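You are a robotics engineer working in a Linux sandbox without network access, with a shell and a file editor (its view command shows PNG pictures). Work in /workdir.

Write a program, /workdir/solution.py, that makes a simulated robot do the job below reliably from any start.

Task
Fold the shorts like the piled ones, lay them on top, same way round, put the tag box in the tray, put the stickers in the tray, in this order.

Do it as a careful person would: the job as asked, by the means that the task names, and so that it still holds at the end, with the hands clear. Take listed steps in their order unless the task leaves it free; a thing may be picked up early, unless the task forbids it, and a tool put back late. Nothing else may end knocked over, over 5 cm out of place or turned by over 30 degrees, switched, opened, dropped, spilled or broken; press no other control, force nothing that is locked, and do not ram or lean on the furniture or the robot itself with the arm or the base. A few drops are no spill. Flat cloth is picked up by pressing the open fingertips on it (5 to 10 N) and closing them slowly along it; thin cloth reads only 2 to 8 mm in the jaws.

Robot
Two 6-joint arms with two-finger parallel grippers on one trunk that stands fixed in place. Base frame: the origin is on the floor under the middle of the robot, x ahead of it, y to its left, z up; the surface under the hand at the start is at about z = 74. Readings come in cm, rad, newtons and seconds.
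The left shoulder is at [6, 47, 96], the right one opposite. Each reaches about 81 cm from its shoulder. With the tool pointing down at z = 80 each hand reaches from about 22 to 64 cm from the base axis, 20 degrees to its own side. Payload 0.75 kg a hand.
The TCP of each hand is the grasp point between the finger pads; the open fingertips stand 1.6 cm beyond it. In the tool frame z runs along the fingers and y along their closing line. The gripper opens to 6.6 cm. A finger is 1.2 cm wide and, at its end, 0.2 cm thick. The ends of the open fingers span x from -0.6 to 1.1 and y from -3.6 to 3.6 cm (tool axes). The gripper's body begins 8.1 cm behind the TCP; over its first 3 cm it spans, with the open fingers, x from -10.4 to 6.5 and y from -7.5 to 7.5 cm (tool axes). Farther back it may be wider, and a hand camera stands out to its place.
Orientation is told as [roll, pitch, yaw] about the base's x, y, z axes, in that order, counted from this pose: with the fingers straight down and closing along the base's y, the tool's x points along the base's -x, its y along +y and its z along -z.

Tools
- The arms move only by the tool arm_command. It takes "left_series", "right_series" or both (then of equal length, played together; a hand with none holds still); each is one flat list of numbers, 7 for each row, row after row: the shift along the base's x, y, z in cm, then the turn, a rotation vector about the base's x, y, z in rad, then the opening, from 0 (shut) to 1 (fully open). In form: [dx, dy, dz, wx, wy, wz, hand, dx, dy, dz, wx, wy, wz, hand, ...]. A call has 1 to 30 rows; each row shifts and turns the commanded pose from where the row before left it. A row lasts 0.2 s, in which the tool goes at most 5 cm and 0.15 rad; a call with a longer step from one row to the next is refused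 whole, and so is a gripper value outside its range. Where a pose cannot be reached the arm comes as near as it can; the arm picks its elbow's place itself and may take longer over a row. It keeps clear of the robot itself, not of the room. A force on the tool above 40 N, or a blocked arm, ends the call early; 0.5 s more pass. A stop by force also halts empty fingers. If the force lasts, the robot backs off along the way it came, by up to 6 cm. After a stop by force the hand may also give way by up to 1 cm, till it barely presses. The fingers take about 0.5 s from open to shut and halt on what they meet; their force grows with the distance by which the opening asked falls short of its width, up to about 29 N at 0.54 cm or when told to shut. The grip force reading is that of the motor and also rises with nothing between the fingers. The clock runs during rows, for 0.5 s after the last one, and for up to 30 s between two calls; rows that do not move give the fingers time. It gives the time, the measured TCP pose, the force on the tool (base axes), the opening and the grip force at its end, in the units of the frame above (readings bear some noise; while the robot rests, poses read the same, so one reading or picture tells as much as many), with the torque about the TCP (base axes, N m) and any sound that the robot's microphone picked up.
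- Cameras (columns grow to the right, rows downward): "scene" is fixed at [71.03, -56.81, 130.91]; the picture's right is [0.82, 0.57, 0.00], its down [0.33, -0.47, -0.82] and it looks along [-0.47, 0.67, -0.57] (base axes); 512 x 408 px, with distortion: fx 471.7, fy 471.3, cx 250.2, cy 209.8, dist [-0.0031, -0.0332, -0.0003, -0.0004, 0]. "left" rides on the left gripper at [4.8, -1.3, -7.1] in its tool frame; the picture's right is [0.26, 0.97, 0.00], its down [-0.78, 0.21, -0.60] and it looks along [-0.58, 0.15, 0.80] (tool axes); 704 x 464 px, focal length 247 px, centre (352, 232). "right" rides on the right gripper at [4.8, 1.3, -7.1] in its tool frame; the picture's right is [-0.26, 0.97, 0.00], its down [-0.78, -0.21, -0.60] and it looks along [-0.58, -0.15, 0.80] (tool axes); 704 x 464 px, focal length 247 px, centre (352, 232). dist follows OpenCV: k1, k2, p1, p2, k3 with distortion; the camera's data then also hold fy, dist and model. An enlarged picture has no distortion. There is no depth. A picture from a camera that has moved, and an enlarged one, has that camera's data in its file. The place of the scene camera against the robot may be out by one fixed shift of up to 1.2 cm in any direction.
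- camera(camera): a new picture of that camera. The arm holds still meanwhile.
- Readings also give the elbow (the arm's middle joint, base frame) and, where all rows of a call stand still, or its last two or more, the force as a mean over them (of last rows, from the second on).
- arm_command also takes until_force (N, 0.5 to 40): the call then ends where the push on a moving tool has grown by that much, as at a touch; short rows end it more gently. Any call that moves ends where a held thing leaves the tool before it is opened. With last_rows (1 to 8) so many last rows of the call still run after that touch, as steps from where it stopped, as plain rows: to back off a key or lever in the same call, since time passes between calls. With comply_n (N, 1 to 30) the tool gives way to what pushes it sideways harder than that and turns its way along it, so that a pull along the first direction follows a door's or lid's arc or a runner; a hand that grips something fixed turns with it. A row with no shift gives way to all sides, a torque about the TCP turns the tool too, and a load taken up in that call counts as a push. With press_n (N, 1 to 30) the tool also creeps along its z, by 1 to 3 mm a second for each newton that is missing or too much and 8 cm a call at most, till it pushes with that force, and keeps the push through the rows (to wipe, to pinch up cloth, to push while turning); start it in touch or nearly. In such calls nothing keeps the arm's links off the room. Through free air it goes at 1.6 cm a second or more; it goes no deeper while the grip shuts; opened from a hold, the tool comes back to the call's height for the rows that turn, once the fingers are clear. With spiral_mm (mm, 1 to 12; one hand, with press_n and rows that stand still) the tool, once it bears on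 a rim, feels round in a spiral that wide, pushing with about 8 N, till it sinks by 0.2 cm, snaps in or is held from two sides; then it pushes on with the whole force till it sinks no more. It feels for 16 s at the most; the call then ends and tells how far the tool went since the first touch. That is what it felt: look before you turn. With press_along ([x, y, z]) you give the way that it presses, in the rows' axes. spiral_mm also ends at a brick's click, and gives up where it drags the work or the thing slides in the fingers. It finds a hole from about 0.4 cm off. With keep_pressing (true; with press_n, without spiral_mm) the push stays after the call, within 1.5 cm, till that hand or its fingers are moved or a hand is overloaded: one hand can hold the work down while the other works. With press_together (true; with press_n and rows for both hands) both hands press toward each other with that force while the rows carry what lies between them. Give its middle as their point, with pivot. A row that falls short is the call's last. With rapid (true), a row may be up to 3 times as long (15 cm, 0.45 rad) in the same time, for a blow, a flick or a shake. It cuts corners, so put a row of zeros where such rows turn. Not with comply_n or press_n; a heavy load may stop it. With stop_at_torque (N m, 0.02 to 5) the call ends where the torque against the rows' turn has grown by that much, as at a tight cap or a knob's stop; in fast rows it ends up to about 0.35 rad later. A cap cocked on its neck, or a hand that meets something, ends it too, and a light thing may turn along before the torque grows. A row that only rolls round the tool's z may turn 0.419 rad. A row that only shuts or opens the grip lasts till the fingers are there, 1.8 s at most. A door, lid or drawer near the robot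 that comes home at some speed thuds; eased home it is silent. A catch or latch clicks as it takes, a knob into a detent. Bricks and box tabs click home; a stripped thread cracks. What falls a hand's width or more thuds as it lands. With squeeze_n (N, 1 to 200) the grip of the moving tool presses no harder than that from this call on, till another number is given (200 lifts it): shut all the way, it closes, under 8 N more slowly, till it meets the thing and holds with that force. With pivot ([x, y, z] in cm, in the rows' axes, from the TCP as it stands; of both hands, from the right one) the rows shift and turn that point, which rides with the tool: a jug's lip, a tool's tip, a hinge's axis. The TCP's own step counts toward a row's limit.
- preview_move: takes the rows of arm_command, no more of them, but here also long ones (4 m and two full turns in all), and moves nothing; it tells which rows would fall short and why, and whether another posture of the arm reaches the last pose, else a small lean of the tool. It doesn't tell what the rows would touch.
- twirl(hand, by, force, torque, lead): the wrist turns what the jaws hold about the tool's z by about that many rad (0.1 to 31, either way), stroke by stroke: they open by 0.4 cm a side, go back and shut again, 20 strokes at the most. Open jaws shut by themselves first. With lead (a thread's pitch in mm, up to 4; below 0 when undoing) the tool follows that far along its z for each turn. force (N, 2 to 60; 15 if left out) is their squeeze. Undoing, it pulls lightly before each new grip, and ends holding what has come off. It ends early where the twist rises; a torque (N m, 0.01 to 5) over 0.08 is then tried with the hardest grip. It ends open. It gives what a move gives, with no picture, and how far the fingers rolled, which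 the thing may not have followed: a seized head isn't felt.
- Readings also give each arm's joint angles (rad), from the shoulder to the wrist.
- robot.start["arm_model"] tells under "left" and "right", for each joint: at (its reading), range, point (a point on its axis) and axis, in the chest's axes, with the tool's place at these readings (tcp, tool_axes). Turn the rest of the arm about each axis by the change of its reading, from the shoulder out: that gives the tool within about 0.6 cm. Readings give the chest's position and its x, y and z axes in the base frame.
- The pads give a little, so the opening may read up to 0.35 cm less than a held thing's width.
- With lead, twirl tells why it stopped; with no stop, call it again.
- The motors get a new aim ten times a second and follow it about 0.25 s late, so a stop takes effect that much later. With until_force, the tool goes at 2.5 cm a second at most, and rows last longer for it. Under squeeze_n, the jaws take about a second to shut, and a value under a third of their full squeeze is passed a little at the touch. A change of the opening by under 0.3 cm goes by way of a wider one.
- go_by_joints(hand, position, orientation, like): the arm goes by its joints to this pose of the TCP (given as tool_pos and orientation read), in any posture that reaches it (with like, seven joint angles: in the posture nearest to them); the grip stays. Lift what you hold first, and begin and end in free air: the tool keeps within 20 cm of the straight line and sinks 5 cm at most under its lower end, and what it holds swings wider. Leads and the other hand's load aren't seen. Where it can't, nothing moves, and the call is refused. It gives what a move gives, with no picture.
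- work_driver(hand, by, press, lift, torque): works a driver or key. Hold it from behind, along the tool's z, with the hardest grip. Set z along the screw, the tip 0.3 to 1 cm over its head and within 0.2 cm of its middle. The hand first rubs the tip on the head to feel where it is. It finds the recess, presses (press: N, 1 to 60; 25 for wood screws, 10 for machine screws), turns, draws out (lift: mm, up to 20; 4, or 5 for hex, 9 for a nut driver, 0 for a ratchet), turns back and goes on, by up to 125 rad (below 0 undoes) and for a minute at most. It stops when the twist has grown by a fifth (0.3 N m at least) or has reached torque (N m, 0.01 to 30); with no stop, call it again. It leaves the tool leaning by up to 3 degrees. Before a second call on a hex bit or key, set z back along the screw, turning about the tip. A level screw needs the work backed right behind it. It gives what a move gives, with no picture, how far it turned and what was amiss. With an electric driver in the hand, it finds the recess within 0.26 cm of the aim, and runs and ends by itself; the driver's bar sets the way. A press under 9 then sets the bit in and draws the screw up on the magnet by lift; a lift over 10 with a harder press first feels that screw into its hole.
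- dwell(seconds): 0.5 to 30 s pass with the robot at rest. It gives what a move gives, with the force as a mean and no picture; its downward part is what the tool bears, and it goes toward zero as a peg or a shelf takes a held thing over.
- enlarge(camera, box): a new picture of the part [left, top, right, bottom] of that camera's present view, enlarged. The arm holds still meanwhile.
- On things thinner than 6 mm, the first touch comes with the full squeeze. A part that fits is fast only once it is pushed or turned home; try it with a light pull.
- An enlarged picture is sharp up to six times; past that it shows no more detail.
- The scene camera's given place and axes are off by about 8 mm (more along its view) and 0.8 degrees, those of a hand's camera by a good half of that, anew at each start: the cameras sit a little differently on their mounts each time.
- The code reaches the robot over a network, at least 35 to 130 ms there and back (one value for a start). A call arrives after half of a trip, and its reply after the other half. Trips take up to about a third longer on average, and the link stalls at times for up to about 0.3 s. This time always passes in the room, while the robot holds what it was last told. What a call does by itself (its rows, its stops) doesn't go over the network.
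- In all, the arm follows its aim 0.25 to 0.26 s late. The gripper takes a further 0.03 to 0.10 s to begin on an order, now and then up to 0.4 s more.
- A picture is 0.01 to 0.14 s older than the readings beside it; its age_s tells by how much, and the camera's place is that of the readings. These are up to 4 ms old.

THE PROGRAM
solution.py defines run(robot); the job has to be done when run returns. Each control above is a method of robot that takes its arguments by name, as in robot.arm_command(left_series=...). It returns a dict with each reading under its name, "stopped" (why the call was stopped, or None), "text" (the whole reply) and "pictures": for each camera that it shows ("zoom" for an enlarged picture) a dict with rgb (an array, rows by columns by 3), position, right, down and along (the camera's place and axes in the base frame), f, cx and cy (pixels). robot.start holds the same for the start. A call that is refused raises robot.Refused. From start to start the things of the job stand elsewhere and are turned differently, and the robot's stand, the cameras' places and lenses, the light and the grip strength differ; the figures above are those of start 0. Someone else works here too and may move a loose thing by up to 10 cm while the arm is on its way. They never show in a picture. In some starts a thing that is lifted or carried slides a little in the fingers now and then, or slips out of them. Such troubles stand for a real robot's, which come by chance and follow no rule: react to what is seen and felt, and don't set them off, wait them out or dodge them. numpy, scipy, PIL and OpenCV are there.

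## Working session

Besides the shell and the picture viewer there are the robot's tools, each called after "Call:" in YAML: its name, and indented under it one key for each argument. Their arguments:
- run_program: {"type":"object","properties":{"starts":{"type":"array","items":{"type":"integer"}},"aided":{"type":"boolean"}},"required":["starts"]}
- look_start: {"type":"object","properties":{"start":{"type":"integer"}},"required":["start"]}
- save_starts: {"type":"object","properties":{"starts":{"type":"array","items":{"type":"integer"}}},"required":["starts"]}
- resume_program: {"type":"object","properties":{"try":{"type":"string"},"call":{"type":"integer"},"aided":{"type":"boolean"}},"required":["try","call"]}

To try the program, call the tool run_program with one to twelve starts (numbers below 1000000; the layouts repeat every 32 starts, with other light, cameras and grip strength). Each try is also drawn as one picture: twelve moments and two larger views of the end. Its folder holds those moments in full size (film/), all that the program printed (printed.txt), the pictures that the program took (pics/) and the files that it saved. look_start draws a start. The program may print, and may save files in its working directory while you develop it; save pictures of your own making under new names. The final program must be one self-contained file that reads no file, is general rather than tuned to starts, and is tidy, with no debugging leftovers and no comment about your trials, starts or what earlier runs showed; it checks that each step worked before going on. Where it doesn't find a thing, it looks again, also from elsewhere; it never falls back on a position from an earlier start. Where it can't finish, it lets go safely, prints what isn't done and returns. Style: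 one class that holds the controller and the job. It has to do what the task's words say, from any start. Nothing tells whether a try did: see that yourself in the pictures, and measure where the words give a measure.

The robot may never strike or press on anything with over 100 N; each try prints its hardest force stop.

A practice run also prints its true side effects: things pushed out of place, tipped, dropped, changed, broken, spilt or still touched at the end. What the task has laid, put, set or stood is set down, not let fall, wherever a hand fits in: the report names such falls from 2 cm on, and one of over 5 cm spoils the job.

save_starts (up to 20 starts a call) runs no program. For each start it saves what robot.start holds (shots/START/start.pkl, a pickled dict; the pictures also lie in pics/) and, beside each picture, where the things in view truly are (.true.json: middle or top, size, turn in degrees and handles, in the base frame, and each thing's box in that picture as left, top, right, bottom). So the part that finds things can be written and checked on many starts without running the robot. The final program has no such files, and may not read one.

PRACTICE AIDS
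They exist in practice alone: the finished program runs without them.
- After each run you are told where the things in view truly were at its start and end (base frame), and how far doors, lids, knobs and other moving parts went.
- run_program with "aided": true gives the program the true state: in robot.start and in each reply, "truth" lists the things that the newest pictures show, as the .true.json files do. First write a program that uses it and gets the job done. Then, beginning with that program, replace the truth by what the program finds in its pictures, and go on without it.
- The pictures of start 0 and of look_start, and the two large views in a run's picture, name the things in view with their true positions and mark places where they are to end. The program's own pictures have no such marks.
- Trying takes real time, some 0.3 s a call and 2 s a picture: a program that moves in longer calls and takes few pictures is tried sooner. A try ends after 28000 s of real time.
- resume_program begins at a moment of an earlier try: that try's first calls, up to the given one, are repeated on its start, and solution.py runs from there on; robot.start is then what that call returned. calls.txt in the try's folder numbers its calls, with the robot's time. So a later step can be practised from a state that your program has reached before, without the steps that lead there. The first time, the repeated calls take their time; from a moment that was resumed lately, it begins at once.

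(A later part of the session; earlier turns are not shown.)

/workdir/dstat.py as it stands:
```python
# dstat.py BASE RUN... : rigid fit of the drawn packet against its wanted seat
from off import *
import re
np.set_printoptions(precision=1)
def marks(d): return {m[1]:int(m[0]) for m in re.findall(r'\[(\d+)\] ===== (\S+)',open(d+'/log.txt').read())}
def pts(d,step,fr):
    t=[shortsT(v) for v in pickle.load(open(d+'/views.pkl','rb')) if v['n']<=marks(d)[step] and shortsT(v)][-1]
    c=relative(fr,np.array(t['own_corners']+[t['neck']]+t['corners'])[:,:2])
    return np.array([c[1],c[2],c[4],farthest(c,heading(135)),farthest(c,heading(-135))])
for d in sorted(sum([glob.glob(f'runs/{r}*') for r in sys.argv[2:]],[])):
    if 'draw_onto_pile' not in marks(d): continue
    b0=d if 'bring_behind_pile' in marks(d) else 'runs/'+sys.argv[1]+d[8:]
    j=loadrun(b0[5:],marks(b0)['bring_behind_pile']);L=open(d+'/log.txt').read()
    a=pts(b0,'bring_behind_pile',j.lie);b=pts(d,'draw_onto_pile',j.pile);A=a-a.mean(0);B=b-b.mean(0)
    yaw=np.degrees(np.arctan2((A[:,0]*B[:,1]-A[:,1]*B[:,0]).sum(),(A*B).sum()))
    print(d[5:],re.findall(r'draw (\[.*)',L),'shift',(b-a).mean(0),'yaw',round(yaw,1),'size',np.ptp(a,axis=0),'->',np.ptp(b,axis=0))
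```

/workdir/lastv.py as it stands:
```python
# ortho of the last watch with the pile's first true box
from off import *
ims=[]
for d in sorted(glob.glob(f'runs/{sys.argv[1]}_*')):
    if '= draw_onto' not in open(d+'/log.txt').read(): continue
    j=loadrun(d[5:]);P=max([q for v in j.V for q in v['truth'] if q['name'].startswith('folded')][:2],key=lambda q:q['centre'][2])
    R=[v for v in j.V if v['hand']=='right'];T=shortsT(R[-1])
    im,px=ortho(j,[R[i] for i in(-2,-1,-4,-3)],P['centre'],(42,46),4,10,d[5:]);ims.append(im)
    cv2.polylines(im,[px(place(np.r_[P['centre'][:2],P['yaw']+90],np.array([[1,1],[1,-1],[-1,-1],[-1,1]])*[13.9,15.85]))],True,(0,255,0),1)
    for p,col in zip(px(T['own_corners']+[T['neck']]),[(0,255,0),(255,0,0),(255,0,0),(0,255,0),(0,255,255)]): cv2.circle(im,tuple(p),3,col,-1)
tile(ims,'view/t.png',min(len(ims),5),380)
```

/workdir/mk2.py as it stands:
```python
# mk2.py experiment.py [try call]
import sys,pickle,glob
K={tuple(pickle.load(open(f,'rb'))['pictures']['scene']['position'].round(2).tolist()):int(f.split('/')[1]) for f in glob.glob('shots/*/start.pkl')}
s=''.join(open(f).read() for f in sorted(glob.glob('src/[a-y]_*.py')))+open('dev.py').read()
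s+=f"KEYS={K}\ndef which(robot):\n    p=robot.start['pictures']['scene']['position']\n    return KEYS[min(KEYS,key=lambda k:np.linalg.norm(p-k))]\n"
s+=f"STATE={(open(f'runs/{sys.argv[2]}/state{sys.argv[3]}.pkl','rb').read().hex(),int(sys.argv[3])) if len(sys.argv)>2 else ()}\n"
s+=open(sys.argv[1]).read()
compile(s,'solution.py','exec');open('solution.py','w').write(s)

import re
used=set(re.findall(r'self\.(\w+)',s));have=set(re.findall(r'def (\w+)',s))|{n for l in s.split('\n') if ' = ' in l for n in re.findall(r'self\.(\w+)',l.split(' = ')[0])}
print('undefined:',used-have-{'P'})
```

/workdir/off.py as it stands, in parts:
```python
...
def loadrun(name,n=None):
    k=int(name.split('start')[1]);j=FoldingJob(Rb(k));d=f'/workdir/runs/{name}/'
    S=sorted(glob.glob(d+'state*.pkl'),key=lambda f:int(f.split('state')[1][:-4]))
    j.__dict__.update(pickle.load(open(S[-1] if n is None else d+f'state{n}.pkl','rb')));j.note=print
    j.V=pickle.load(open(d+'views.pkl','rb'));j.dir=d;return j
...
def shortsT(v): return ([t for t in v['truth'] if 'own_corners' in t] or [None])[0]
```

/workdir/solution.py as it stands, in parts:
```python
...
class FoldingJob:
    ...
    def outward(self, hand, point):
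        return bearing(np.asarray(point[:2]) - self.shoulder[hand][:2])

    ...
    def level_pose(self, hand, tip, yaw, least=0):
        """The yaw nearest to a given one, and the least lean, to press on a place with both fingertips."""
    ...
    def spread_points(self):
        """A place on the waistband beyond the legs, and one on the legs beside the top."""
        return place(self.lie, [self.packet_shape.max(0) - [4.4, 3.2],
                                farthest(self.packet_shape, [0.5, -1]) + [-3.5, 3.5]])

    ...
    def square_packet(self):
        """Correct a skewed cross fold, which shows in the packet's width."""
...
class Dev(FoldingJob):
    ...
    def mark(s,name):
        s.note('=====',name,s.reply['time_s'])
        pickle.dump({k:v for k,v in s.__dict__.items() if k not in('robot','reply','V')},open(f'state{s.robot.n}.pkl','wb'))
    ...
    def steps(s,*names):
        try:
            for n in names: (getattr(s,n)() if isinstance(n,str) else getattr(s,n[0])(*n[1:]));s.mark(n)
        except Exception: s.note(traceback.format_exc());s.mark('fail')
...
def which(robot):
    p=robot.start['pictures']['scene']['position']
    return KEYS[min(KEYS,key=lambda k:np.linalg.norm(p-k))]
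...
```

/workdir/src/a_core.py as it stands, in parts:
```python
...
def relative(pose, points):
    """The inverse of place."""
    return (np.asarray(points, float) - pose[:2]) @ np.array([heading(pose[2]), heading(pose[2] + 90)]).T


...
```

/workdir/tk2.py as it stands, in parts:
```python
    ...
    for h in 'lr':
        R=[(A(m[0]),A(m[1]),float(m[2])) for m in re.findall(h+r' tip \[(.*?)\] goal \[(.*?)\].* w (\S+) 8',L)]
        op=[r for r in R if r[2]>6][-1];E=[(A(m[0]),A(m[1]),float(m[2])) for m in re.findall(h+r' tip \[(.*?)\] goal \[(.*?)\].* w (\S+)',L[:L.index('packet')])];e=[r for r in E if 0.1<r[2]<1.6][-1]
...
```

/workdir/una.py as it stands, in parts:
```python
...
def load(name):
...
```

```bash
cd /workdir && cat > x3.py <<'E'
class Skewed(Dev):
    def tuck_points(s): return np.array(super().tuck_points())+[[s.P['skew'],0],[-s.P['skew'],0]]
def run(robot):
    j=Skewed(robot);k=which(robot);j.P=dict(skew=0.5 if k%2 else -0.5)
    j.steps('survey','fold_waist','fold_leg','tuck_legs','square_packet','bring_behind_pile','draw_onto_pile','show')
E
python3 mk2.py x3.py && mkdir -p /tmp/dry && cd /tmp/dry && python3 - <<'E'
import runpy,pickle,numpy as np
g=runpy.run_path('/workdir/solution.py')
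class R:
    start=pickle.load(open('/workdir/shots/15/start.pkl','rb'));Refused=ValueError
j=g['Skewed'](R(),open('/workdir/runs/039_start79/state165.pkl','rb').read().hex(),165);j.P=dict(skew=.5);j.mark('x');print(j.tuck_points(),j.spread_points(),list(map(j.can_press,g['HANDS'],j.spread_points())))
def sh(t): print('shift',t);j.lie=t
j.shift_packet=sh;j.spread_packet=lambda b:print('spread',b,[j.level_pose(h,np.r_[p,75],j.outward(h,p)) for h,p in zip(g['HANDS'],j.spread_points())]);j.square_packet()
E
```

```text
undefined: set()
[[ 21.9  -5. ]
 [ 20.3 -23.4]] [[ 50.5 -14.2]
 [ 38.7 -35.1]] [False, True]
shift [ 37.1 -22.    0. ]
spread 2.2281931305674854 [(np.float64(-54.27376635245791), 36), (np.float64(23.595261318167697), 0)]
spread 2.2281931305674854 [(np.float64(-54.27376635245791), 36), (np.float64(23.595261318167697), 0)]
```

Call:
run_program:
  starts: [46,47,122,62,40,48,33,115,42,56,124,98]
  aided: true

```text
start 46: the program ran to its end; ended at 378 s after 251 calls; force stops 0; side effects: none; picture: runs/043_start46/film.png
truly, at the start (base frame, cm): red shorts middle [48.8, -38.0, 74.3], its own corners (two of the hem, then the upper outer ends) [[25.0, -6.3, 74.6], [25.0, -69.7, 74.6], [73.0, -57.8, 74.7], [72.9, -18.5, 75.1]], the middle of its top edge [73.0, -38.0, 74.2], 100% lying open; tag box middle [33.0, 21.7, 75.4], turned 142.0 degrees; order tray top [48.0, 6.0, 74.4], turned -90.0 degrees; stickers middle [34.6, -0.9, 75.3], turned 122.0 degrees; tray middle [48.0, 6.0, 76.0], turned -90.0 degrees
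truly, at the end (base frame, cm): red shorts middle [40.7, -85.9, 78.1], its own corners (two of the hem, then the upper outer ends) [[50.6, -101.1, 76.6], [52.1, -101.3, 78.5], [56.0, -89.4, 77.7], [54.1, -90.7, 79.5]], the middle of its top edge [53.4, -72.2, 79.6], 30% lying open; tag box middle [33.0, 21.7, 75.4], turned 142.0 degrees; order tray top [48.0, 6.0, 74.4], turned -90.0 degrees; stickers middle [34.6, -0.9, 75.3], turned 122.0 degrees

start 47: the program ran to its end; ended at 352 s after 239 calls; force stops 0; side effects: none; picture: runs/043_start47/film.png
truly, at the start (base frame, cm): red shorts middle [48.8, -38.0, 74.3], its own corners (two of the hem, then the upper outer ends) [[25.0, -6.3, 74.6], [25.0, -69.7, 74.6], [73.0, -57.8, 74.7], [72.9, -18.5, 75.1]], the middle of its top edge [73.0, -38.0, 74.2], 100% lying open; tag box middle [33.7, 9.7, 75.4], turned 105.0 degrees; order tray top [48.0, 6.0, 74.4], turned -90.0 degrees; stickers middle [32.0, -1.5, 75.3], turned 155.0 degrees; tray middle [48.0, 6.0, 76.0], turned -90.0 degrees
truly, at the end (base frame, cm): red shorts middle [41.5, -85.2, 78.1], its own corners (two of the hem, then the upper outer ends) [[50.0, -100.6, 75.8], [52.0, -100.7, 78.0], [56.1, -90.2, 77.6], [53.7, -92.2, 79.3]], the middle of its top edge [55.1, -73.4, 79.7], 30% lying open; tag box middle [33.7, 9.7, 75.4], turned 105.0 degrees; order tray top [48.0, 6.0, 74.4], turned -90.0 degrees; stickers middle [32.0, -1.5, 75.3], turned 155.0 degrees

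start 122: the program ran to its end; ended at 380 s after 247 calls; force stops 0; side effects: none; picture: runs/043_start122/film.png
truly, at the start (base frame, cm): red shorts middle [48.8, -38.0, 74.3], its own corners (two of the hem, then the upper outer ends) [[25.0, -6.3, 74.6], [25.0, -69.7, 74.6], [73.0, -57.8, 74.7], [72.9, -18.5, 75.1]], the middle of its top edge [73.0, -38.0, 74.2], 100% lying open; tag box middle [34.4, 12.5, 75.4], turned 113.0 degrees; order tray top [48.0, 6.0, 74.4], turned -90.0 degrees; stickers middle [32.5, 2.0, 75.3], turned 33.0 degrees; tray middle [48.0, 6.0, 76.0], turned -90.0 degrees
truly, at the end (base frame, cm): red shorts middle [42.6, -86.1, 78.1], its own corners (two of the hem, then the upper outer ends) [[51.0, -101.6, 76.5], [52.8, -101.9, 77.8], [57.4, -90.9, 77.6], [55.4, -92.6, 79.4]], the middle of its top edge [56.2, -73.9, 79.6], 30% lying open; tag box middle [34.4, 12.5, 75.4], turned 113.0 degrees; order tray top [48.0, 6.0, 74.4], turned -90.0 degrees; stickers middle [32.5, 2.0, 75.3], turned 33.0 degrees

start 62: the program ran to its end; ended at 389 s after 249 calls; force stops 0; side effects: none; picture: runs/043_start62/film.png
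truly, at the start (base frame, cm): red shorts middle [48.8, -38.0, 74.3], its own corners (two of the hem, then the upper outer ends) [[25.0, -6.3, 74.6], [25.0, -69.7, 74.6], [73.0, -57.8, 74.7], [72.9, -18.5, 75.1]], the middle of its top edge [73.0, -38.0, 74.2], 100% lying open; tag box middle [41.7, 21.8, 75.4], turned 177.0 degrees; order tray top [48.0, 6.0, 74.4], turned -90.0 degrees; stickers middle [34.7, 0.8, 75.3], turned 110.0 degrees; tray middle [48.0, 6.0, 76.0], turned -90.0 degrees
truly, at the end (base frame, cm): red shorts middle [40.9, -85.6, 78.1], its own corners (two of the hem, then the upper outer ends) [[48.6, -102.8, 77.1], [50.3, -102.6, 77.9], [56.3, -89.0, 77.6], [54.4, -90.7, 79.0]], the middle of its top edge [54.0, -71.6, 79.5], 31% lying open; tag box middle [41.7, 21.8, 75.4], turned 177.0 degrees; order tray top [48.0, 6.0, 74.4], turned -90.0 degrees; stickers middle [34.7, 0.8, 75.3], turned 110.0 degrees

start 40: the program ran to its end; ended at 441 s after 270 calls; force stops 0; side effects: none; picture: runs/043_start40/film.png
truly, at the start (base frame, cm): red shorts middle [43.8, -33.0, 74.3], its own corners (two of the hem, then the upper outer ends) [[20.0, -1.3, 74.6], [20.0, -64.7, 74.6], [68.0, -52.8, 74.7], [67.9, -13.5, 75.1]], the middle of its top edge [68.0, -33.0, 74.2], 100% lying open; tag box middle [28.0, 23.1, 75.4], turned 15.0 degrees; order tray top [43.0, 11.0, 74.4], turned -90.0 degrees; stickers middle [24.3, 9.8, 75.3], turned -157.0 degrees; tray middle [43.0, 11.0, 76.0], turned -90.0 degrees
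truly, at the end (base frame, cm): red shorts middle [33.4, -81.5, 78.1], its own corners (two of the hem, then the upper outer ends) [[42.7, -98.5, 76.8], [42.8, -96.7, 79.0], [47.5, -86.3, 77.6], [45.2, -89.6, 79.0]], the middle of its top edge [47.4, -70.5, 79.2], 30% lying open; tag box middle [28.0, 23.1, 75.4], turned 15.0 degrees; order tray top [43.0, 11.0, 74.4], turned -90.0 degrees; stickers middle [24.3, 9.8, 75.3], turned -157.0 degrees

start 48: the program ran to its end; ended at 386 s after 250 calls; force stops 0; side effects: none; picture: runs/043_start48/film.png
truly, at the start (base frame, cm): red shorts middle [43.8, -33.0, 74.3], its own corners (two of the hem, then the upper outer ends) [[20.0, -1.3, 74.6], [20.0, -64.7, 74.6], [68.0, -52.8, 74.7], [67.9, -13.5, 75.1]], the middle of its top edge [68.0, -33.0, 74.2], 100% lying open; tag box middle [38.2, 24.6, 75.4], turned -177.0 degrees; order tray top [43.0, 11.0, 74.4], turned -90.0 degrees; stickers middle [23.7, 16.9, 75.3], turned 84.0 degrees; tray middle [43.0, 11.0, 76.0], turned -90.0 degrees
truly, at the end (base frame, cm): red shorts middle [33.7, -80.6, 78.1], its own corners (two of the hem, then the upper outer ends) [[39.9, -98.5, 76.1], [40.7, -96.8, 78.2], [47.9, -87.2, 77.6], [45.6, -89.6, 78.7]], the middle of its top edge [49.6, -71.3, 79.8], 31% lying open; tag box middle [38.2, 24.6, 75.4], turned -177.0 degrees; order tray top [43.0, 11.0, 74.4], turned -90.0 degrees; stickers middle [23.7, 16.9, 75.3], turned 84.0 degrees

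start 33: the program ran to its end; ended at 431 s after 281 calls; force stops 0; side effects: none; picture: runs/043_start33/film.png
truly, at the start (base frame, cm): red shorts middle [53.8, -28.0, 74.3], its own corners (two of the hem, then the upper outer ends) [[30.0, 3.7, 74.6], [30.0, -59.7, 74.6], [78.0, -47.8, 74.7], [77.9, -8.5, 75.1]], the middle of its top edge [78.0, -28.0, 74.2], 100% lying open; tag box middle [31.6, 14.6, 75.4], turned 27.0 degrees; order tray top [53.0, 16.0, 74.4], turned -90.0 degrees; stickers middle [40.9, 11.5, 75.3], turned 91.0 degrees; tray middle [53.0, 16.0, 76.0], turned -90.0 degrees
truly, at the end (base frame, cm): red shorts middle [52.7, -76.7, 78.1], its own corners (two of the hem, then the upper outer ends) [[60.3, -91.0, 76.2], [62.3, -92.1, 75.5], [66.9, -83.4, 76.6], [64.4, -84.0, 79.7]], the middle of its top edge [67.6, -65.6, 78.9], 29% lying open; tag box middle [31.6, 14.6, 75.4], turned 27.0 degrees; order tray top [53.0, 16.0, 74.4], turned -90.0 degrees; stickers middle [40.9, 11.5, 75.3], turned 91.0 degrees

start 115: the program ran to its end; ended at 400 s after 267 calls; force stops 0; side effects: none; picture: runs/043_start115/film.png
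truly, at the start (base frame, cm): red shorts middle [53.8, -28.0, 74.3], its own corners (two of the hem, then the upper outer ends) [[30.0, 3.7, 74.6], [30.0, -59.7, 74.6], [78.0, -47.8, 74.7], [77.9, -8.5, 75.1]], the middle of its top edge [78.0, -28.0, 74.2], 100% lying open; tag box middle [41.7, 30.0, 75.4], turned 110.0 degrees; order tray top [53.0, 16.0, 74.4], turned -90.0 degrees; stickers middle [39.2, 14.9, 75.3], turned -32.0 degrees; tray middle [53.0, 16.0, 76.0], turned -90.0 degrees
truly, at the end (base frame, cm): red shorts middle [43.2, -76.5, 78.1], its own corners (two of the hem, then the upper outer ends) [[51.1, -92.7, 77.7], [51.8, -93.5, 78.1], [59.8, -80.5, 77.8], [57.0, -80.5, 79.5]], the middle of its top edge [56.8, -61.8, 78.9], 31% lying open; tag box middle [41.7, 30.0, 75.4], turned 110.0 degrees; order tray top [53.0, 16.0, 74.4], turned -90.0 degrees; stickers middle [39.2, 14.9, 75.3], turned -32.0 degrees

start 42: the program ran to its end; ended at 416 s after 281 calls; force stops 0; side effects: none; picture: runs/043_start42/film.png
truly, at the start (base frame, cm): red shorts middle [48.8, -33.0, 74.3], its own corners (two of the hem, then the upper outer ends) [[25.0, -1.3, 74.6], [25.0, -64.7, 74.6], [73.0, -52.8, 74.7], [72.9, -13.5, 75.1]], the middle of its top edge [73.0, -33.0, 74.2], 100% lying open; tag box middle [39.6, 23.3, 75.4], turned 172.0 degrees; order tray top [48.0, 11.0, 74.4], turned -90.0 degrees; stickers middle [35.1, 5.8, 75.3], turned 36.0 degrees; tray middle [48.0, 11.0, 76.0], turned -90.0 degrees
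truly, at the end (base frame, cm): red shorts middle [39.8, -81.7, 78.0], its own corners (two of the hem, then the upper outer ends) [[48.6, -97.9, 77.3], [50.0, -97.5, 78.2], [56.1, -85.0, 77.6], [53.7, -87.0, 78.7]], the middle of its top edge [53.4, -67.5, 79.3], 31% lying open; tag box middle [39.6, 23.3, 75.4], turned 172.0 degrees; order tray top [48.0, 11.0, 74.4], turned -90.0 degrees; stickers middle [35.1, 5.8, 75.3], turned 36.0 degrees

start 56: the program ran to its end; ended at 369 s after 259 calls; force stops 0; side effects: none; picture: runs/043_start56/film.png
truly, at the start (base frame, cm): red shorts middle [48.8, -33.0, 74.3], its own corners (two of the hem, then the upper outer ends) [[25.0, -1.3, 74.6], [25.0, -64.7, 74.6], [73.0, -52.8, 74.7], [72.9, -13.5, 75.1]], the middle of its top edge [73.0, -33.0, 74.2], 100% lying open; tag box middle [40.0, 27.9, 75.4], turned -122.0 degrees; order tray top [48.0, 11.0, 74.4], turned -90.0 degrees; stickers middle [34.1, 1.9, 75.3], turned -88.0 degrees; tray middle [48.0, 11.0, 76.0], turned -90.0 degrees
truly, at the end (base frame, cm): red shorts middle [38.6, -81.1, 78.1], its own corners (two of the hem, then the upper outer ends) [[44.8, -98.7, 77.3], [47.8, -98.7, 76.6], [53.2, -87.3, 77.6], [51.1, -86.6, 79.4]], the middle of its top edge [53.0, -68.0, 78.8], 31% lying open; tag box middle [40.0, 27.9, 75.4], turned -122.0 degrees; order tray top [48.0, 11.0, 74.4], turned -90.0 degrees; stickers middle [34.1, 1.9, 75.3], turned -88.0 degrees

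start 124: the program ran to its end; ended at 388 s after 256 calls; force stops 0; side effects: none; picture: runs/043_start124/film.png
truly, at the start (base frame, cm): red shorts middle [43.8, -18.0, 74.3], its own corners (two of the hem, then the upper outer ends) [[20.0, 13.7, 74.6], [20.0, -49.7, 74.6], [68.0, -37.8, 74.7], [67.9, 1.5, 75.0]], the middle of its top edge [68.0, -18.0, 74.2], 100% lying open; tag box middle [23.8, 18.0, 75.4], turned -86.0 degrees; order tray top [43.0, 26.0, 74.4], turned -90.0 degrees; stickers middle [27.6, 40.4, 75.3], turned 147.0 degrees; tray middle [43.0, 26.0, 76.0], turned -90.0 degrees
truly, at the end (base frame, cm): red shorts middle [36.6, -65.0, 78.1], its own corners (two of the hem, then the upper outer ends) [[41.9, -80.6, 77.3], [44.3, -82.6, 76.8], [52.2, -72.0, 77.5], [49.3, -71.3, 78.7]], the middle of its top edge [52.5, -53.0, 79.0], 32% lying open; tag box middle [23.8, 18.0, 75.4], turned -86.0 degrees; order tray top [43.0, 26.0, 74.4], turned -90.0 degrees; stickers middle [27.6, 40.4, 75.3], turned 147.0 degrees; tray middle [43.0, 26.0, 76.0], turned -90.0 degrees; folded red shorts middle [37.6, -66.6, 76.4], turned -90.0 degrees; folded red shorts middle [36.8, -67.8, 74.8], turned -93.0 degrees

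start 98: the program ran to its end; ended at 450 s after 290 calls; force stops 0; side effects: none; picture: runs/043_start98/film.png
truly, at the start (base frame, cm): red shorts middle [53.8, -18.0, 74.3], its own corners (two of the hem, then the upper outer ends) [[30.0, 13.7, 74.6], [30.0, -49.7, 74.6], [78.0, -37.8, 74.7], [77.9, 1.5, 75.1]], the middle of its top edge [78.0, -18.0, 74.2], 100% lying open; tag box middle [37.5, 40.2, 75.4], turned -27.0 degrees; order tray top [53.0, 26.0, 74.4], turned -90.0 degrees; stickers middle [34.8, 24.2, 75.3], turned 170.0 degrees; tray middle [53.0, 26.0, 76.0], turned -90.0 degrees
truly, at the end (base frame, cm): red shorts middle [42.2, -64.8, 78.1], its own corners (two of the hem, then the upper outer ends) [[50.0, -82.4, 77.7], [50.6, -80.9, 78.5], [57.4, -69.3, 77.7], [55.5, -72.2, 78.6]], the middle of its top edge [57.1, -53.1, 79.4], 31% lying open; tag box middle [37.5, 40.2, 75.4], turned -27.0 degrees; order tray top [53.0, 26.0, 74.4], turned -90.0 degrees; stickers middle [34.8, 24.2, 75.3], turned 170.0 degrees; tray middle [53.0, 26.0, 76.0], turned -90.0 degrees; folded red shorts middle [43.8, -67.0, 76.4], turned -90.0 degrees
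```

```bash
cd /workdir && cat > sq.py <<'E'
import sys,glob,re
for d in sorted(glob.glob(f'runs/{sys.argv[1]}_*')):
    L=open(d+'/log.txt').read();o=[]
    for l in L.split('\n'):
        if m:=re.search(r'packet \[.*\] (\[.*\])',l): o.append(re.sub(' +',' ',m[1]))
        if m:=re.search(r'\] spread (.*)',l): o.insert(-1,'>'+m[1]+'>')
        if '] shift' in l: o.append('s')
        if '= square' in l: o.append('|')
        if m:=re.search(r'\] stack (.*)',l): o.append('stack'+m[1])
    print(d[9:],*o)
E
python3 sq.py 043; python3 rep.py 043 | sed 's/hem.*OUT/OUT/' | paste - - ; python3 lastv.py 043
```

```text
start115 [28.8 32. ] | s [28.3 31.8] s stack[1.1 0.2 0.8 1. ]
start122 [28. 30.6] | s [28.8 30.3] s stack[-0.5  0.3  1.  -1.1]
start124 [28.2 31.5] | s [28.2 31.5] s stack[ 1.5 -0.3  0.7  1.2]
start33 [27.1 29.8] >2.29> [27.1 31.1] | s [27.8 30.6] s stack[ 2.4  0.   0.7 -0.8]
start40 [27.3 30.4] >1.53> [27. 30.9] | s [27.1 30.8] s stack[-0.1 -0.2  1.1  1. ]
start42 [28.3 29.9] >2.05> [28.5 31.4] | s [28.2 30.8] s stack[-0.2  0.   1.8  0.5]
start46 [28. 31.] | s [27.7 30.7] s stack[0.  0.  0.9 0.6]
start47 [27.5 30.5] | s [28.2 30.3] s stack[-0.2  0.1  0.6 -1. ]
start48 [27.3 30.8] | s [27.5 30.4] s stack[-0.  -0.3  1.   0.8]
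start56 [27.5 31.9] | s [27.8 31.4] s stack[-0.7 -0.2  1.1  1. ]
start62 [28.1 31.6] | s [27.8 31.4] s stack[0.  0.7 1.  0.7]
start98 [27.3 29.9] >2.05> [27.5 31.8] | s [27.3 31.6] s stack[0.2 0.  0.9 0.4]
start115 {skew:0.5} A [1. 0.6 2.3] B [-0.7 1.3 2.2] top 2.5 pk [28.8 32. ] 	    OUT far/left/near/right [1.1 -0.1 -0.1 -0.2] h 4.0 0.31
start122 {skew:-0.5} A [1.4 0.6 1.7] B [-1.3 -1.1 2.3] top 2.5 pk [28.  30.6] 	    OUT far/left/near/right [-0.5 -0.1 -0.2 -2.7] h 3.1 0.3
start124 {skew:-0.5} A [2.8 2.6 2.5] B [-1.7 0.8 1.7] top 2.7 pk [28.2 31.5] 	    OUT far/left/near/right [1. -0.4 -1.3 0.2] h 3.4 0.32
    ! [155] STOP stopped in row 3 (left hand): the held thing left the tool; the commanded pose is now the measured one stopped in row 3 (left hand): the he	start33 {skew:-0.5} A [2. 1.1 2.1] B [-0.5 1.6 2.4] top 3.0 pk [27.1 29.8] 
    OUT far/left/near/right [1.7 -0.3 -1.9 -2.5] h 3.8 0.29	start40 {skew:-0.5} A [0.8 -0.9 2.4] B [-1.3 -3. 1.7] top 2.4 pk [27.3 30.4] 
    OUT far/left/near/right [-0.3 -0.5 1.3 0.2] h 2.8 0.3	    ! [146] STOP stopped in row 3 (left hand): the held thing left the tool; the commanded pose is now the measured one stopped in row 3 (left hand): the he
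start42 {skew:-0.5} A [0.7 0.4 2.6] B [-1.5 -1.4 1.5] top 2.5 pk [28.3 29.9] 	    OUT far/left/near/right [-0.4 -0.5 1. -0.8] h 2.9 0.31
start46 {skew:-0.5} A [1.6 1. 1.6] B [-1.2 -0.4 2.6] top 2.7 pk [28. 31.] 	    OUT far/left/near/right [-1. -0.8 0.7 -0.8] h 2.8 0.3
start47 {skew:-0.5} A [2.6 0.8 2.5] B [-1.2 -0.8 2.3] top 2.5 pk [27.5 30.5] 	    OUT far/left/near/right [-0.3 -0.6 -0.9 -3. ] h 3.0 0.3
start48 {skew:-0.5} A [1.6 -1.1 2.2] B [-0.9 -2.2 1.5] top 2.5 pk [27.3 30.8] 	    OUT far/left/near/right [-0.8 -1.2 0.8 -0.3] h 2.9 0.31
    ! [143] STOP stopped in row 3 (left hand): the held thing left the tool; the commanded pose is now the measured one stopped in row 3 (left hand): the he	    ! [145] STOP stopped in row 1 (right hand): the held thing left the tool; the commanded pose is now the measured one stopped in row 1 (right hand): the 
    ! [146] STOP stopped in row 3 (left hand): the held thing left the tool; the commanded pose is now the measured one stopped in row 3 (left hand): the he	start56 {skew:0.5} A [2.7 1.3 2.7] B [-1. 1. 2.2] top 2.7 pk [27.5 31.9] 
    OUT far/left/near/right [-1.2 -0.6 1.1 -0.1] h 3.1 0.31	start62 {skew:0.5} A [2. 0.5 2.4] B [-1.1 -1.1 2. ] top 2.5 pk [28.1 31.6] 
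    OUT far/left/near/right [-0.2 0.2 0.1 -0.5] h 3.1 0.31	start98 {skew:-0.5} A [0.7 -0.8 2.6] B [-0.5 -2.1 1.6] top 2.5 pk [27.3 29.9] 
    OUT far/left/near/right [-0.4 -0.7 0.5 -0.4] h 3.1 0.31	
```

View /workdir/view/t.png

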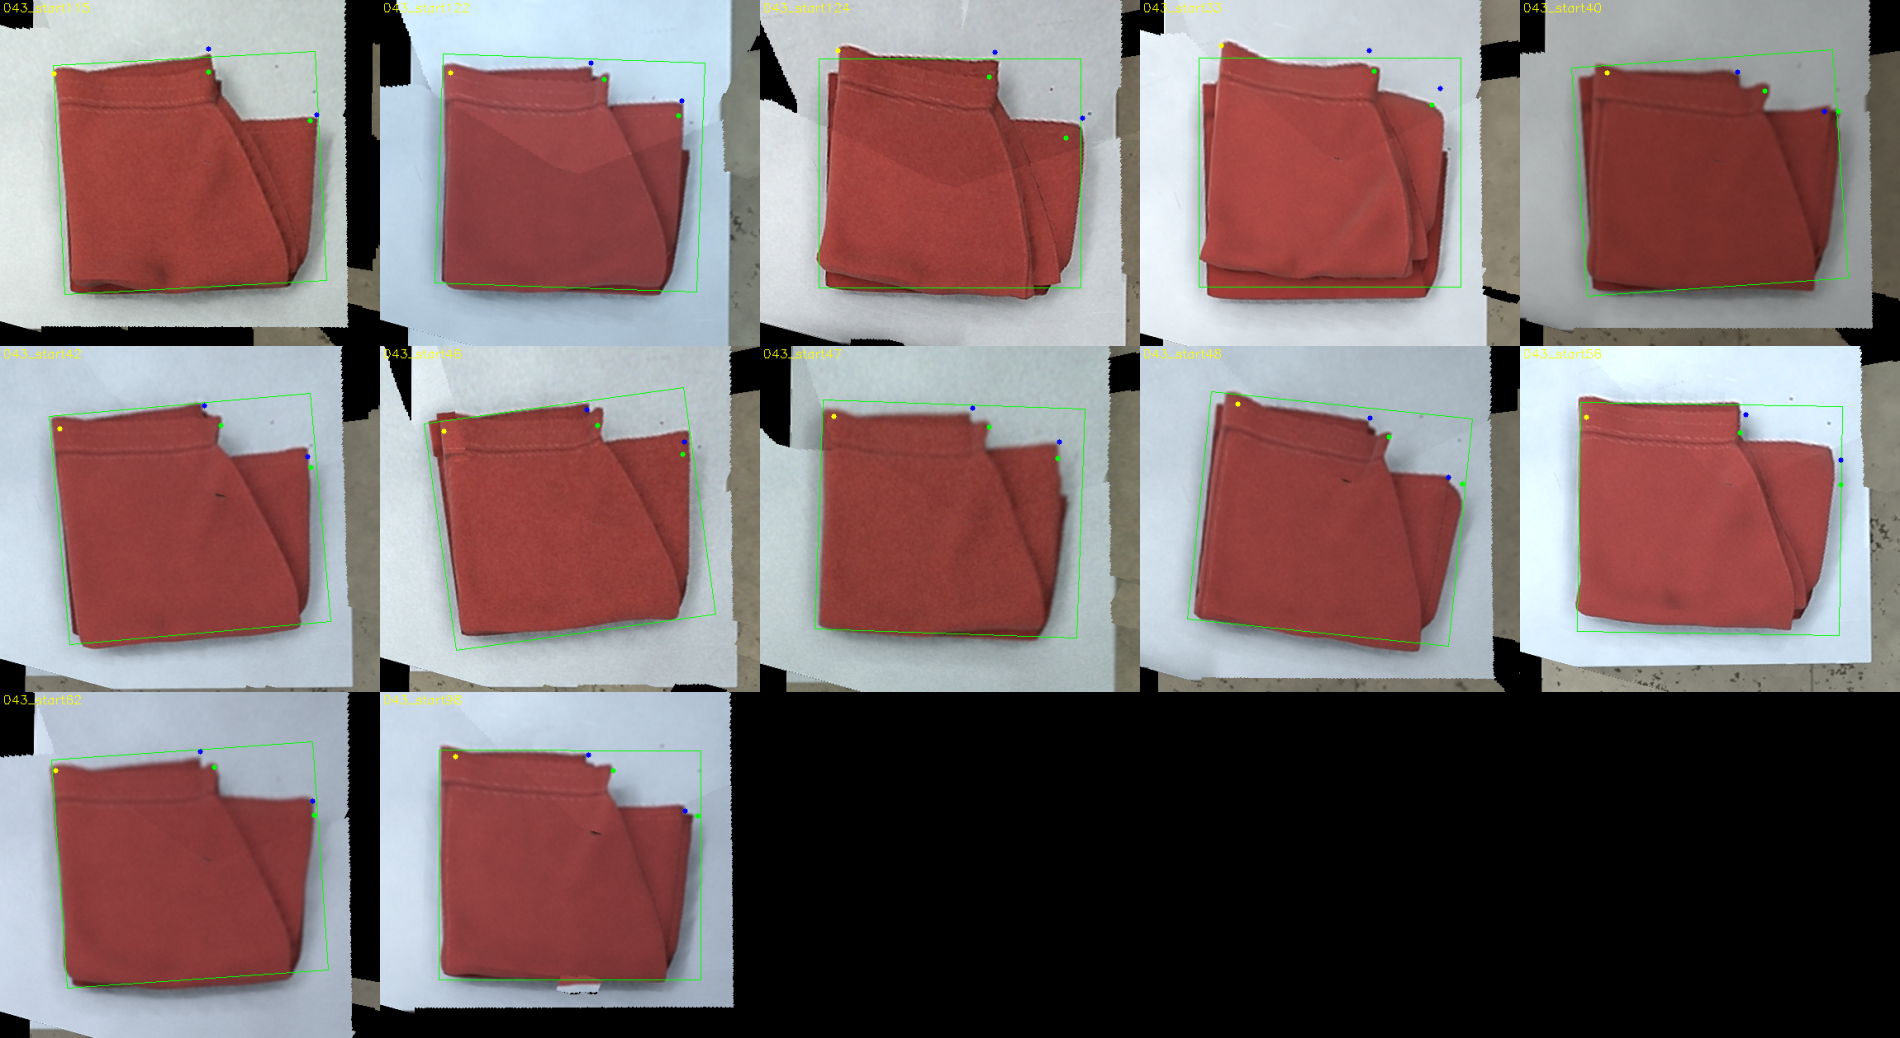

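```bash
cd /workdir && python3 dstat.py 043 043; for k in 122 47 33 46 48 40; do grep -h "shorts \[" runs/043_start$k/log.txt; done; grep -h -B14 -A3 "STOP" runs/043_start42/log.txt | cut -c1-130; grep -h -B8 -A1 "STOP" runs/043_start56/log.txt | cut -c1-130 | head -24
```

```text
043_start115 ['[-11.6   2. ] -86.25 36'] shift [0.4 0.3] yaw 0.5 size [28.4 32.4] -> [28.5 31.6]
043_start122 ['[-12.3   2.1] -71.44 47'] shift [-0.3  0.6] yaw 3.2 size [27.8 30.2] -> [27.4 28.1]
043_start124 ['[-12.2   1.6] -89.55 0'] shift [ 1.  -1.7] yaw -0.4 size [28.9 31.3] -> [27.  31.1]
043_start33 ['[-11.5   1.9] -49.86 44'] shift [1.9 0. ] yaw -0.9 size [27. 31.] -> [27.1 28.5]
043_start40 ['[-11.6   1.7] -86.45 0'] shift [-0.5 -1. ] yaw -4.2 size [27.5 29.2] -> [27.6 29.2]
043_start42 ['[-11.8   2.2] -83.08 22'] shift [-1.   0.5] yaw 0.3 size [29.  31.5] -> [28.3 29.7]
043_start46 ['[-11.9   1.6] -74.6 38'] shift [-0.7 -0.3] yaw -1.5 size [27.7 30.6] -> [27.4 29.6]
043_start47 ['[-11.9   1.8] -75.87 38'] shift [0.3 0.6] yaw 3.3 size [27.5 30.5] -> [27.  27.4]
043_start48 ['[-11.6   1.9] -95.59 0'] shift [-0.5 -0.8] yaw -2.1 size [27.5 28.3] -> [27.3 28.1]
043_start56 ['[-11.7   2. ] -88.32 32'] shift [-0.7  0.8] yaw -0.6 size [27.8 32. ] -> [27.7 31.1]
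043_start62 ['[-11.8   1.8] -80.44 35'] shift [-0.4  0.6] yaw 1.6 size [28.1 32. ] -> [27.5 30.8]
043_start98 ['[-11.5   2. ] -89.73 0'] shift [-0.5 -0.1] yaw -1.0 size [27.8 30.4] -> [27.7 28. ]
[54] shorts [ 25.  -38.1  -0.3] 47.46 31.5 19.62 pile [ 43.7 -87.7  -3.1] [27.  29.9] 3.28
[53] shorts [ 24.9 -37.8   0. ] 47.26 31.37 19.62 pile [ 42.1 -86.4  -3.2] [26.8 29.7] 3.41
[53] shorts [ 29.8 -27.9  -0.3] 47.49 31.75 19.63 pile [ 51.3 -78.   -0.9] [26.8 29.6] 3.24
[53] shorts [ 26.1 -38.3  -0. ] 47.26 31.5 19.51 pile [ 43.5 -86.9   7. ] [27.1 30.2] 3.21
[55] shorts [ 20.  -32.9  -0.3] 47.37 31.62 19.63 pile [ 35.2 -81.6  -7. ] [26.8 29.7] 3.56
[55] shorts [ 20.1 -33.1  -0. ] 47.27 31.75 19.63 pile [ 35.1 -82.2   2.7] [26.9 29.7] 3.51
```

```bash
cd /workdir && grep -l "held thing left" runs/03*/log.txt; cat yfit.py; grep -h -A22 "\] draw" runs/043_start33/log.txt | cut -c1-150
```

```text
runs/030_start23/log.txt
runs/030_start25/log.txt
runs/030_start28/log.txt
runs/035_start14/log.txt
runs/035_start2/log.txt
runs/035_start28/log.txt
runs/036_start19/log.txt
runs/036_start34/log.txt
runs/037_start66/log.txt
runs/037_start70/log.txt
runs/037_start83/log.txt
runs/037_start87/log.txt
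runs/037_start90/log.txt
runs/038_start64/log.txt
runs/038_start71/log.txt
runs/039_start68/log.txt
runs/039_start75/log.txt
runs/039_start91/log.txt
exec(open('dstat.py').read().split('for d in sorted')[0])
A_=lambda s:np.array(s.split(),float)
E={'035':lambda q,l:0.1*l,'037':lambda q,l:0.2*q+0.1*l,'038':lambda q,l:0.2*q+0.1*l-1.6,'039':lambda q,l:0.2*q+0.1*l-1.6,'040':lambda q,l:0.2*q+0.02*l-1}
rows=[]
for d in sorted(sum([glob.glob(f'runs/{r}*') for r in E],[])):
    if 'draw_onto_pile' not in marks(d) or d.endswith('035_start19'): continue
    j=loadrun(d[5:],marks(d)['bring_behind_pile']);L=open(d+'/log.txt').read()
    a=pts(d,'bring_behind_pile',j.lie);b=pts(d,'draw_onto_pile',j.pile);A=a-a.mean(0);B=b-b.mean(0)
    yaw=np.degrees(np.arctan2((A[:,0]*B[:,1]-A[:,1]*B[:,0]).sum(),(A*B).sum()))
    y,l=map(float,re.search(r'draw \[.*\] (\S+) (\S+)',L).groups());L=L[L.index('draw ['):]
    R=[(A_(m[0]),A_(m[1])) for m in re.findall(r'r tip \[(.*?)\] goal \[(.*?)\].* w \S+ 8',L)];df=R[-1][0]-R[0][1]
    rows.append([E[d[5:8]](y-j.pile[2]+90,l),y-j.lie[2]+90,l,j.lie[2]-j.pile[2],relative(j.pile,j.lie[:2])[1],df[1],d[5:8]=='035',1,yaw,(b-a)[0,1],int(d[14:])])
X=np.array(rows,float);np.set_printoptions(precision=2)
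for cols in([0,1,2,7],[0,1,2,3,4,5,7],[0,1,2,6,7],[0,1,2,3,7]):
    c=np.linalg.lstsq(X[:,cols],X[:,8],rcond=None)[0];r=X[:,8]-X[:,cols]@c;print(cols,c,np.sqrt(np.diag(np.linalg.inv(X[:,cols].T@X[:,cols])))*r.std(),r.std().round(2))
np.set_printoptions(precision=1);print(X[X[:,2]>30][:,[0,1,2,3,4,5,8,9,10]])
[249] draw [-11.5   1.9] -49.86 44
[250]   . r tip [ 70.1 -77.   76.3] goal [ 69.4 -76.9  77.2] F [-9.0, 3.9, 7.4] w 5.9  
[251]   . r tip [ 69.7 -76.7  76.1] goal [ 69.4 -76.9  77.2] F [13.3, -4.5, -1.5] w 5.88  
[252]   . r tip [ 69.3 -76.6  76.1] goal [ 69.4 -76.9  77.2] F [13.3, -4.1, -3.4] w 5.88  
[253]   . r tip [ 69.  -76.7  76.2] goal [ 69.4 -76.9  77.2] F [8.0, -1.9, -5.2] w 5.9  
[254]   . r tip [ 69.3 -77.4  76.1] goal [ 69.4 -76.9  76.1] F [-7.1, 3.8, 9.5] w 5.9 8 
[255]   . r tip [ 69.7 -77.5  75.5] goal [ 69.4 -76.9  75.5] F [-4.4, 2.9, 11.6] w 0.7 8 
[256]   . r tip [ 69.7 -77.5  75.5] goal [ 69.4 -76.9  75.5] F [-4.6, 2.0, 12.1] w 0.73  
[257]   . r tip [ 68.4 -77.8  81.4] goal [ 68.9 -77.5  83.8] F [-11.9, 3.5, 2.7] w 0.57  
[258]   . r tip [ 68.6 -77.8  82.4] goal [ 68.9 -77.5  83.8] F [-7.5, 2.9, -1.3] w 0.57  
[259]   . r tip [ 68.7 -77.7  82.5] goal [ 68.9 -77.5  83.8] F [10.0, -2.3, -6.4] w 0.57  
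[260]   . r tip [ 68.9 -77.5  83.5] goal [ 68.9 -77.5  83.8] F [18.8, -4.5, -6.8] w 0.57  
[261]   . r tip [ 42.  -76.2  81. ] goal [ 41.3 -76.6  79. ] F [8.7, -1.9, -5.5] w 0.55  
[262]   . r tip [ 41.7 -76.6  80.6] goal [ 41.3 -76.6  79. ] F [3.0, 0.4, 1.6] w 0.55  
[263]   . r tip [ 41.5 -76.5  79.3] goal [ 41.3 -76.6  79. ] F [3.3, 0.2, 3.0] w 0.57  
[264]   . r tip [ 41.4 -76.5  79.1] goal [ 41.3 -76.6  79. ] F [-0.2, 0.7, 5.3] w 0.57  
[265]   . r tip [ 40.9 -76.7  79. ] goal [ 41.3 -76.6  79. ] F [-2.5, 2.4, 3.2] w 3.3  
[266]   . r tip [ 37.  -76.7  78.5] goal [ 37.8 -76.5  79.3] F [5.1, -1.5, -5.3] w 3.3  
[267]   . r tip [ 37.  -76.7  78.5] goal [ 37.8 -76.5  79.3] F [4.1, -0.9, -5.0] w 5.28  
[268]   . r tip [ 36.5 -74.4  87.4] goal [ 37.4 -74.4  88.4] F [-0.4, -0.8, -5.8] w 5.28  
[269]   . r tip [ 50.4 -67.5 107.3] goal [ 50.6 -66.8 107.9] F [-6.8, 4.2, -4.0] w 0.0  
[270] T [[60.3, -91.0, 76.2], [62.3, -92.1, 75.5], [66.9, -83.4, 76.6], [64.4, -84.0, 79.7]] [67.6, -65.6, 78.9] 81.0
[271]   . r tip [ 50.4 -67.4 107.4] goal [ 50.6 -66.8 107.9] F [-2.8, 1.4, -0.9] w 6.55  
```

```bash
cd /workdir && cat > nfit.py <<'E'
exec(open('dstat.py').read().split('for d in sorted')[0])
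A_=lambda s:np.array(s.split(),float)
def allp(d,step,fr):
    t=[shortsT(v) for v in pickle.load(open(d+'/views.pkl','rb')) if v['n']<=marks(d)[step] and shortsT(v)][-1]
    return relative(fr,np.array(t['own_corners']+[t['neck']]+t['corners'])[:,:2]),np.array(t['own_corners'])[:,2]
rows=[]
for d in sorted(sum([glob.glob(f'runs/{r}*') for r in sys.argv[1:]],[])):
    if 'draw_onto_pile' not in marks(d) or 'bring_behind_pile' not in marks(d) or d.endswith('035_start19'): continue
    j=loadrun(d[5:],marks(d)['bring_behind_pile']);L=open(d+'/log.txt').read()
    P=max([q for v in j.V for q in v['truth'] if q['name'].startswith('folded')],key=lambda q:q['centre'][2]);fr=np.r_[P['centre'][:2],P['yaw']+90]
    a=pts(d,'bring_behind_pile',j.lie);b=pts(d,'draw_onto_pile',j.pile);A=a-a.mean(0);B=b-b.mean(0)
    yaw=np.degrees(np.arctan2((A[:,0]*B[:,1]-A[:,1]*B[:,0]).sum(),(A*B).sum()))
    y,l=map(float,re.search(r'draw \[.*\] (\S+) (\S+)',L).groups());L=L[L.index('draw ['):]
    w=float(re.findall(r' w (\S+) 8',L)[-1])
    (p,_),(q,z),(t,_)=allp(d,'bring_behind_pile',j.lie),allp(d,'draw_onto_pile',j.pile),allp(d,'draw_onto_pile',fr)
    hem=(q-0)[:2].mean(0)-p[:2].mean(0);wa=q[2:5].mean(0)-p[2:5].mean(0)
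    rows.append([int(d[5:8]),int(d[14:]),y-j.lie[2]+90,l,j.lie[2]-j.pile[2],w*10,p[:2,0].mean(),np.ptp(j.packet_shape[:,1]),np.ptp(p[:,1]),np.ptp(t[:,1]),yaw,*hem,*wa,t[:,1].max()-15.85,-t[:,1].min()-15.85])
X=np.array(rows,float);pickle.dump(X,open('nfit.pkl','wb'))
print('run k hyaw lean lieyaw grip hemx seenW trueW finalW yaw hem(dx,dy) waist(dx,dy) left right')
for r in X[np.argsort(X[:,9]-X[:,7])]: print(' '.join(f'{v:.0f}' if i in(0,1,2,3) else f'{v:.1f}' for i,v in enumerate(r)))
print(X.mean(0),X.std(0),sep='\n')
np.set_printoptions(precision=2);print(np.corrcoef(np.c_[X,X[:,9]-X[:,7]].T)[-1])
E
python3 nfit.py 037 038 039 043; grep -h -B12 -A1 "\] STOP" runs/043_start42/log.txt runs/043_start56/log.txt| cut -c1-130 | head -40
```

```text
run k hyaw lean lieyaw grip hemx seenW trueW finalW yaw hem(dx,dy) waist(dx,dy) left right
39 58 18 43 3.6 8.9 4.2 32.1 31.6 29.7 -1.1 2.5 0.0 -1.9 -2.3 -0.8 -1.2
43 47 15 38 2.7 12.4 4.4 30.3 30.8 28.1 3.3 5.4 1.4 -1.3 -0.3 -0.6 -3.0
37 83 -0 27 2.3 8.0 6.5 28.9 28.1 26.8 -0.0 0.7 0.8 -1.7 -0.2 -0.9 -4.0
37 73 5 12 -0.2 9.0 6.2 29.7 29.1 28.0 -0.1 1.2 -0.1 -1.5 -1.2 -1.9 -1.8
43 33 37 44 4.4 7.0 2.3 30.6 31.0 28.9 -0.9 7.9 1.6 0.6 -1.7 -0.3 -2.5
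38 66 -0 0 1.1 7.2 3.0 31.4 31.6 29.8 -0.6 1.6 0.7 -0.7 -0.6 -0.6 -1.3
43 122 18 47 4.0 12.5 5.0 30.3 30.3 28.9 3.2 3.9 1.2 -1.5 0.1 -0.1 -2.7
37 64 0 18 1.6 13.7 5.4 31.2 30.7 29.9 2.7 2.3 0.0 -1.1 -0.0 -0.7 -1.0
39 53 -0 0 1.5 8.6 3.5 30.3 30.2 29.1 -0.7 4.2 -1.2 -0.9 -1.1 -1.4 -1.2
43 98 0 0 0.8 8.2 4.6 31.6 32.3 30.5 -1.0 1.9 0.6 -1.1 -1.4 -0.7 -0.4
37 87 15 31 0.5 9.4 4.3 30.0 30.5 28.9 0.2 0.9 0.7 -1.7 -0.8 -0.3 -2.4
39 91 -0 19 1.2 8.8 2.6 31.0 31.8 30.0 2.1 3.9 0.9 -0.1 -0.5 0.1 -1.8
39 89 25 42 2.0 7.1 5.3 30.1 30.6 29.2 6.4 4.0 1.6 -1.7 0.6 0.3 -2.9
39 86 -0 6 1.2 10.8 5.0 30.5 30.7 29.7 -2.9 1.8 -0.1 -0.5 -2.1 -1.0 -1.0
43 46 6 38 2.2 8.0 3.4 30.7 31.1 30.1 -1.5 2.7 -0.0 -1.6 -1.6 -0.8 -0.8
37 90 18 43 1.7 6.7 4.0 29.7 29.9 29.1 1.4 4.2 -0.1 -0.0 0.1 0.1 -2.7
37 92 -0 0 0.9 9.4 4.8 30.6 30.9 30.0 -0.1 3.5 -1.1 -0.8 -0.8 -1.1 -0.6
39 69 -0 3 1.9 8.9 6.2 31.3 30.8 30.8 -1.8 1.4 -0.4 -0.5 -1.1 -0.3 -0.6
39 81 10 42 4.6 8.8 4.5 30.3 30.6 29.8 0.4 4.2 -0.4 1.1 -0.8 -0.5 -1.4
39 68 9 26 2.6 8.1 3.1 30.9 31.3 30.5 1.3 4.4 -0.2 -0.4 0.4 0.0 -1.3
43 115 0 36 2.2 8.3 4.4 31.8 32.4 31.4 0.5 2.6 0.6 -0.7 -0.5 -0.1 -0.2
37 66 -0 0 1.3 8.4 5.0 30.3 30.5 29.9 0.2 0.7 0.4 -1.7 -0.4 -0.5 -1.3
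43 42 0 22 2.8 8.7 2.9 30.8 31.9 30.4 0.3 2.6 0.1 -2.1 -0.4 -0.5 -0.8
38 83 0 25 2.1 10.9 4.1 30.7 31.3 30.4 1.4 2.0 0.1 0.1 -0.5 -0.4 -1.0
43 56 0 32 2.2 9.1 0.5 31.4 32.0 31.0 -0.6 3.9 -0.4 -1.8 -0.5 -0.6 -0.1
38 71 -0 0 1.7 9.7 7.0 29.9 30.4 29.6 0.9 1.0 -0.3 -1.2 -1.3 -1.3 -0.8
37 72 0 0 0.7 8.5 6.3 29.8 30.3 29.5 -0.1 0.4 0.1 -1.8 -1.0 -1.3 -0.9
38 70 -0 5 2.2 7.5 6.7 30.0 30.6 29.8 -0.4 1.3 -0.9 -0.4 -1.5 -1.6 -0.3
43 48 -0 0 1.4 9.3 5.1 30.4 29.2 30.2 -2.1 1.8 -1.2 -1.3 -1.9 -1.2 -0.3
39 75 -0 0 1.0 11.0 5.3 31.6 32.0 31.4 -0.5 1.7 -0.3 -0.6 -1.4 -0.7 0.3
38 67 0 0 1.6 8.2 6.0 29.4 29.0 29.2 -2.0 0.7 -0.7 -0.7 -1.2 -1.3 -1.2
39 79 7 42 5.9 8.5 5.2 29.7 30.0 29.5 1.2 2.6 0.6 -1.4 -0.1 -0.1 -2.1
39 34 0 0 0.7 8.6 4.2 30.7 31.1 30.6 -3.5 1.3 -0.3 -0.1 -1.3 -0.6 -0.4
43 124 0 0 1.9 8.2 4.2 31.5 31.3 31.5 -0.4 2.5 -0.7 0.3 -2.2 -0.4 0.2
39 65 38 42 3.5 7.4 5.9 30.0 30.7 30.0 -2.7 2.3 0.6 -1.1 -1.9 -0.5 -1.1
37 70 -0 8 2.1 7.5 7.5 29.3 30.1 29.4 4.3 1.7 1.1 -1.4 0.5 0.4 -2.7
43 62 3 35 3.7 7.1 2.7 31.4 32.5 31.4 1.6 4.3 -0.6 -1.4 -0.1 0.2 -0.5
38 64 0 10 1.5 12.9 5.5 30.7 30.5 30.9 -1.9 1.3 -0.7 -1.1 -2.0 -1.0 0.1
37 65 36 43 6.2 8.3 6.4 29.8 30.2 29.9 -2.6 1.6 0.2 -0.6 -1.4 -0.5 -1.3
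38 76 0 10 1.9 8.8 4.4 30.2 30.7 30.4 -2.9 1.8 -0.9 -1.4 -2.3 -1.0 -0.4
38 89 25 40 2.2 6.4 5.0 30.2 30.7 30.4 1.3 2.4 0.2 -0.4 -0.7 -0.7 -0.6
37 74 0 20 2.7 7.4 3.8 30.4 31.3 30.7 -0.2 2.0 -0.1 -0.8 -0.2 -0.3 -0.8
37 78 3 36 3.6 11.2 4.3 29.8 30.9 30.1 0.0 1.9 0.6 -1.2 -0.1 -0.1 -1.5
38 85 0 0 1.4 9.0 3.6 30.0 30.7 30.6 -3.9 2.0 -0.9 0.1 -1.6 -0.9 -0.2
43 40 0 0 0.9 10.2 5.8 30.8 31.2 31.4 -4.2 1.1 -0.5 -1.9 -2.8 -0.5 0.2
38 94 -0 35 2.7 8.9 3.6 30.9 31.7 31.9 2.9 3.4 0.3 -0.8 0.6 1.1 -0.9
[39.3 73.   6.3 20.   2.2  8.9  4.6 30.5 30.8 30.  -0.1  2.5  0.  -0.9 -0.9 -0.6 -1.2]
[ 2.3 20.3 10.7 17.4  1.3  1.6  1.4  0.7  0.9  1.   2.1  1.5  0.7  0.7  0.8  0.6  1. ]
[-0.1   0.07 -0.2  -0.19  0.05 -0.12  0.07 -0.1   0.16  0.7  -0.25 -0.27 -0.42  0.14 -0.07  0.23  0.58  1.  ]
```

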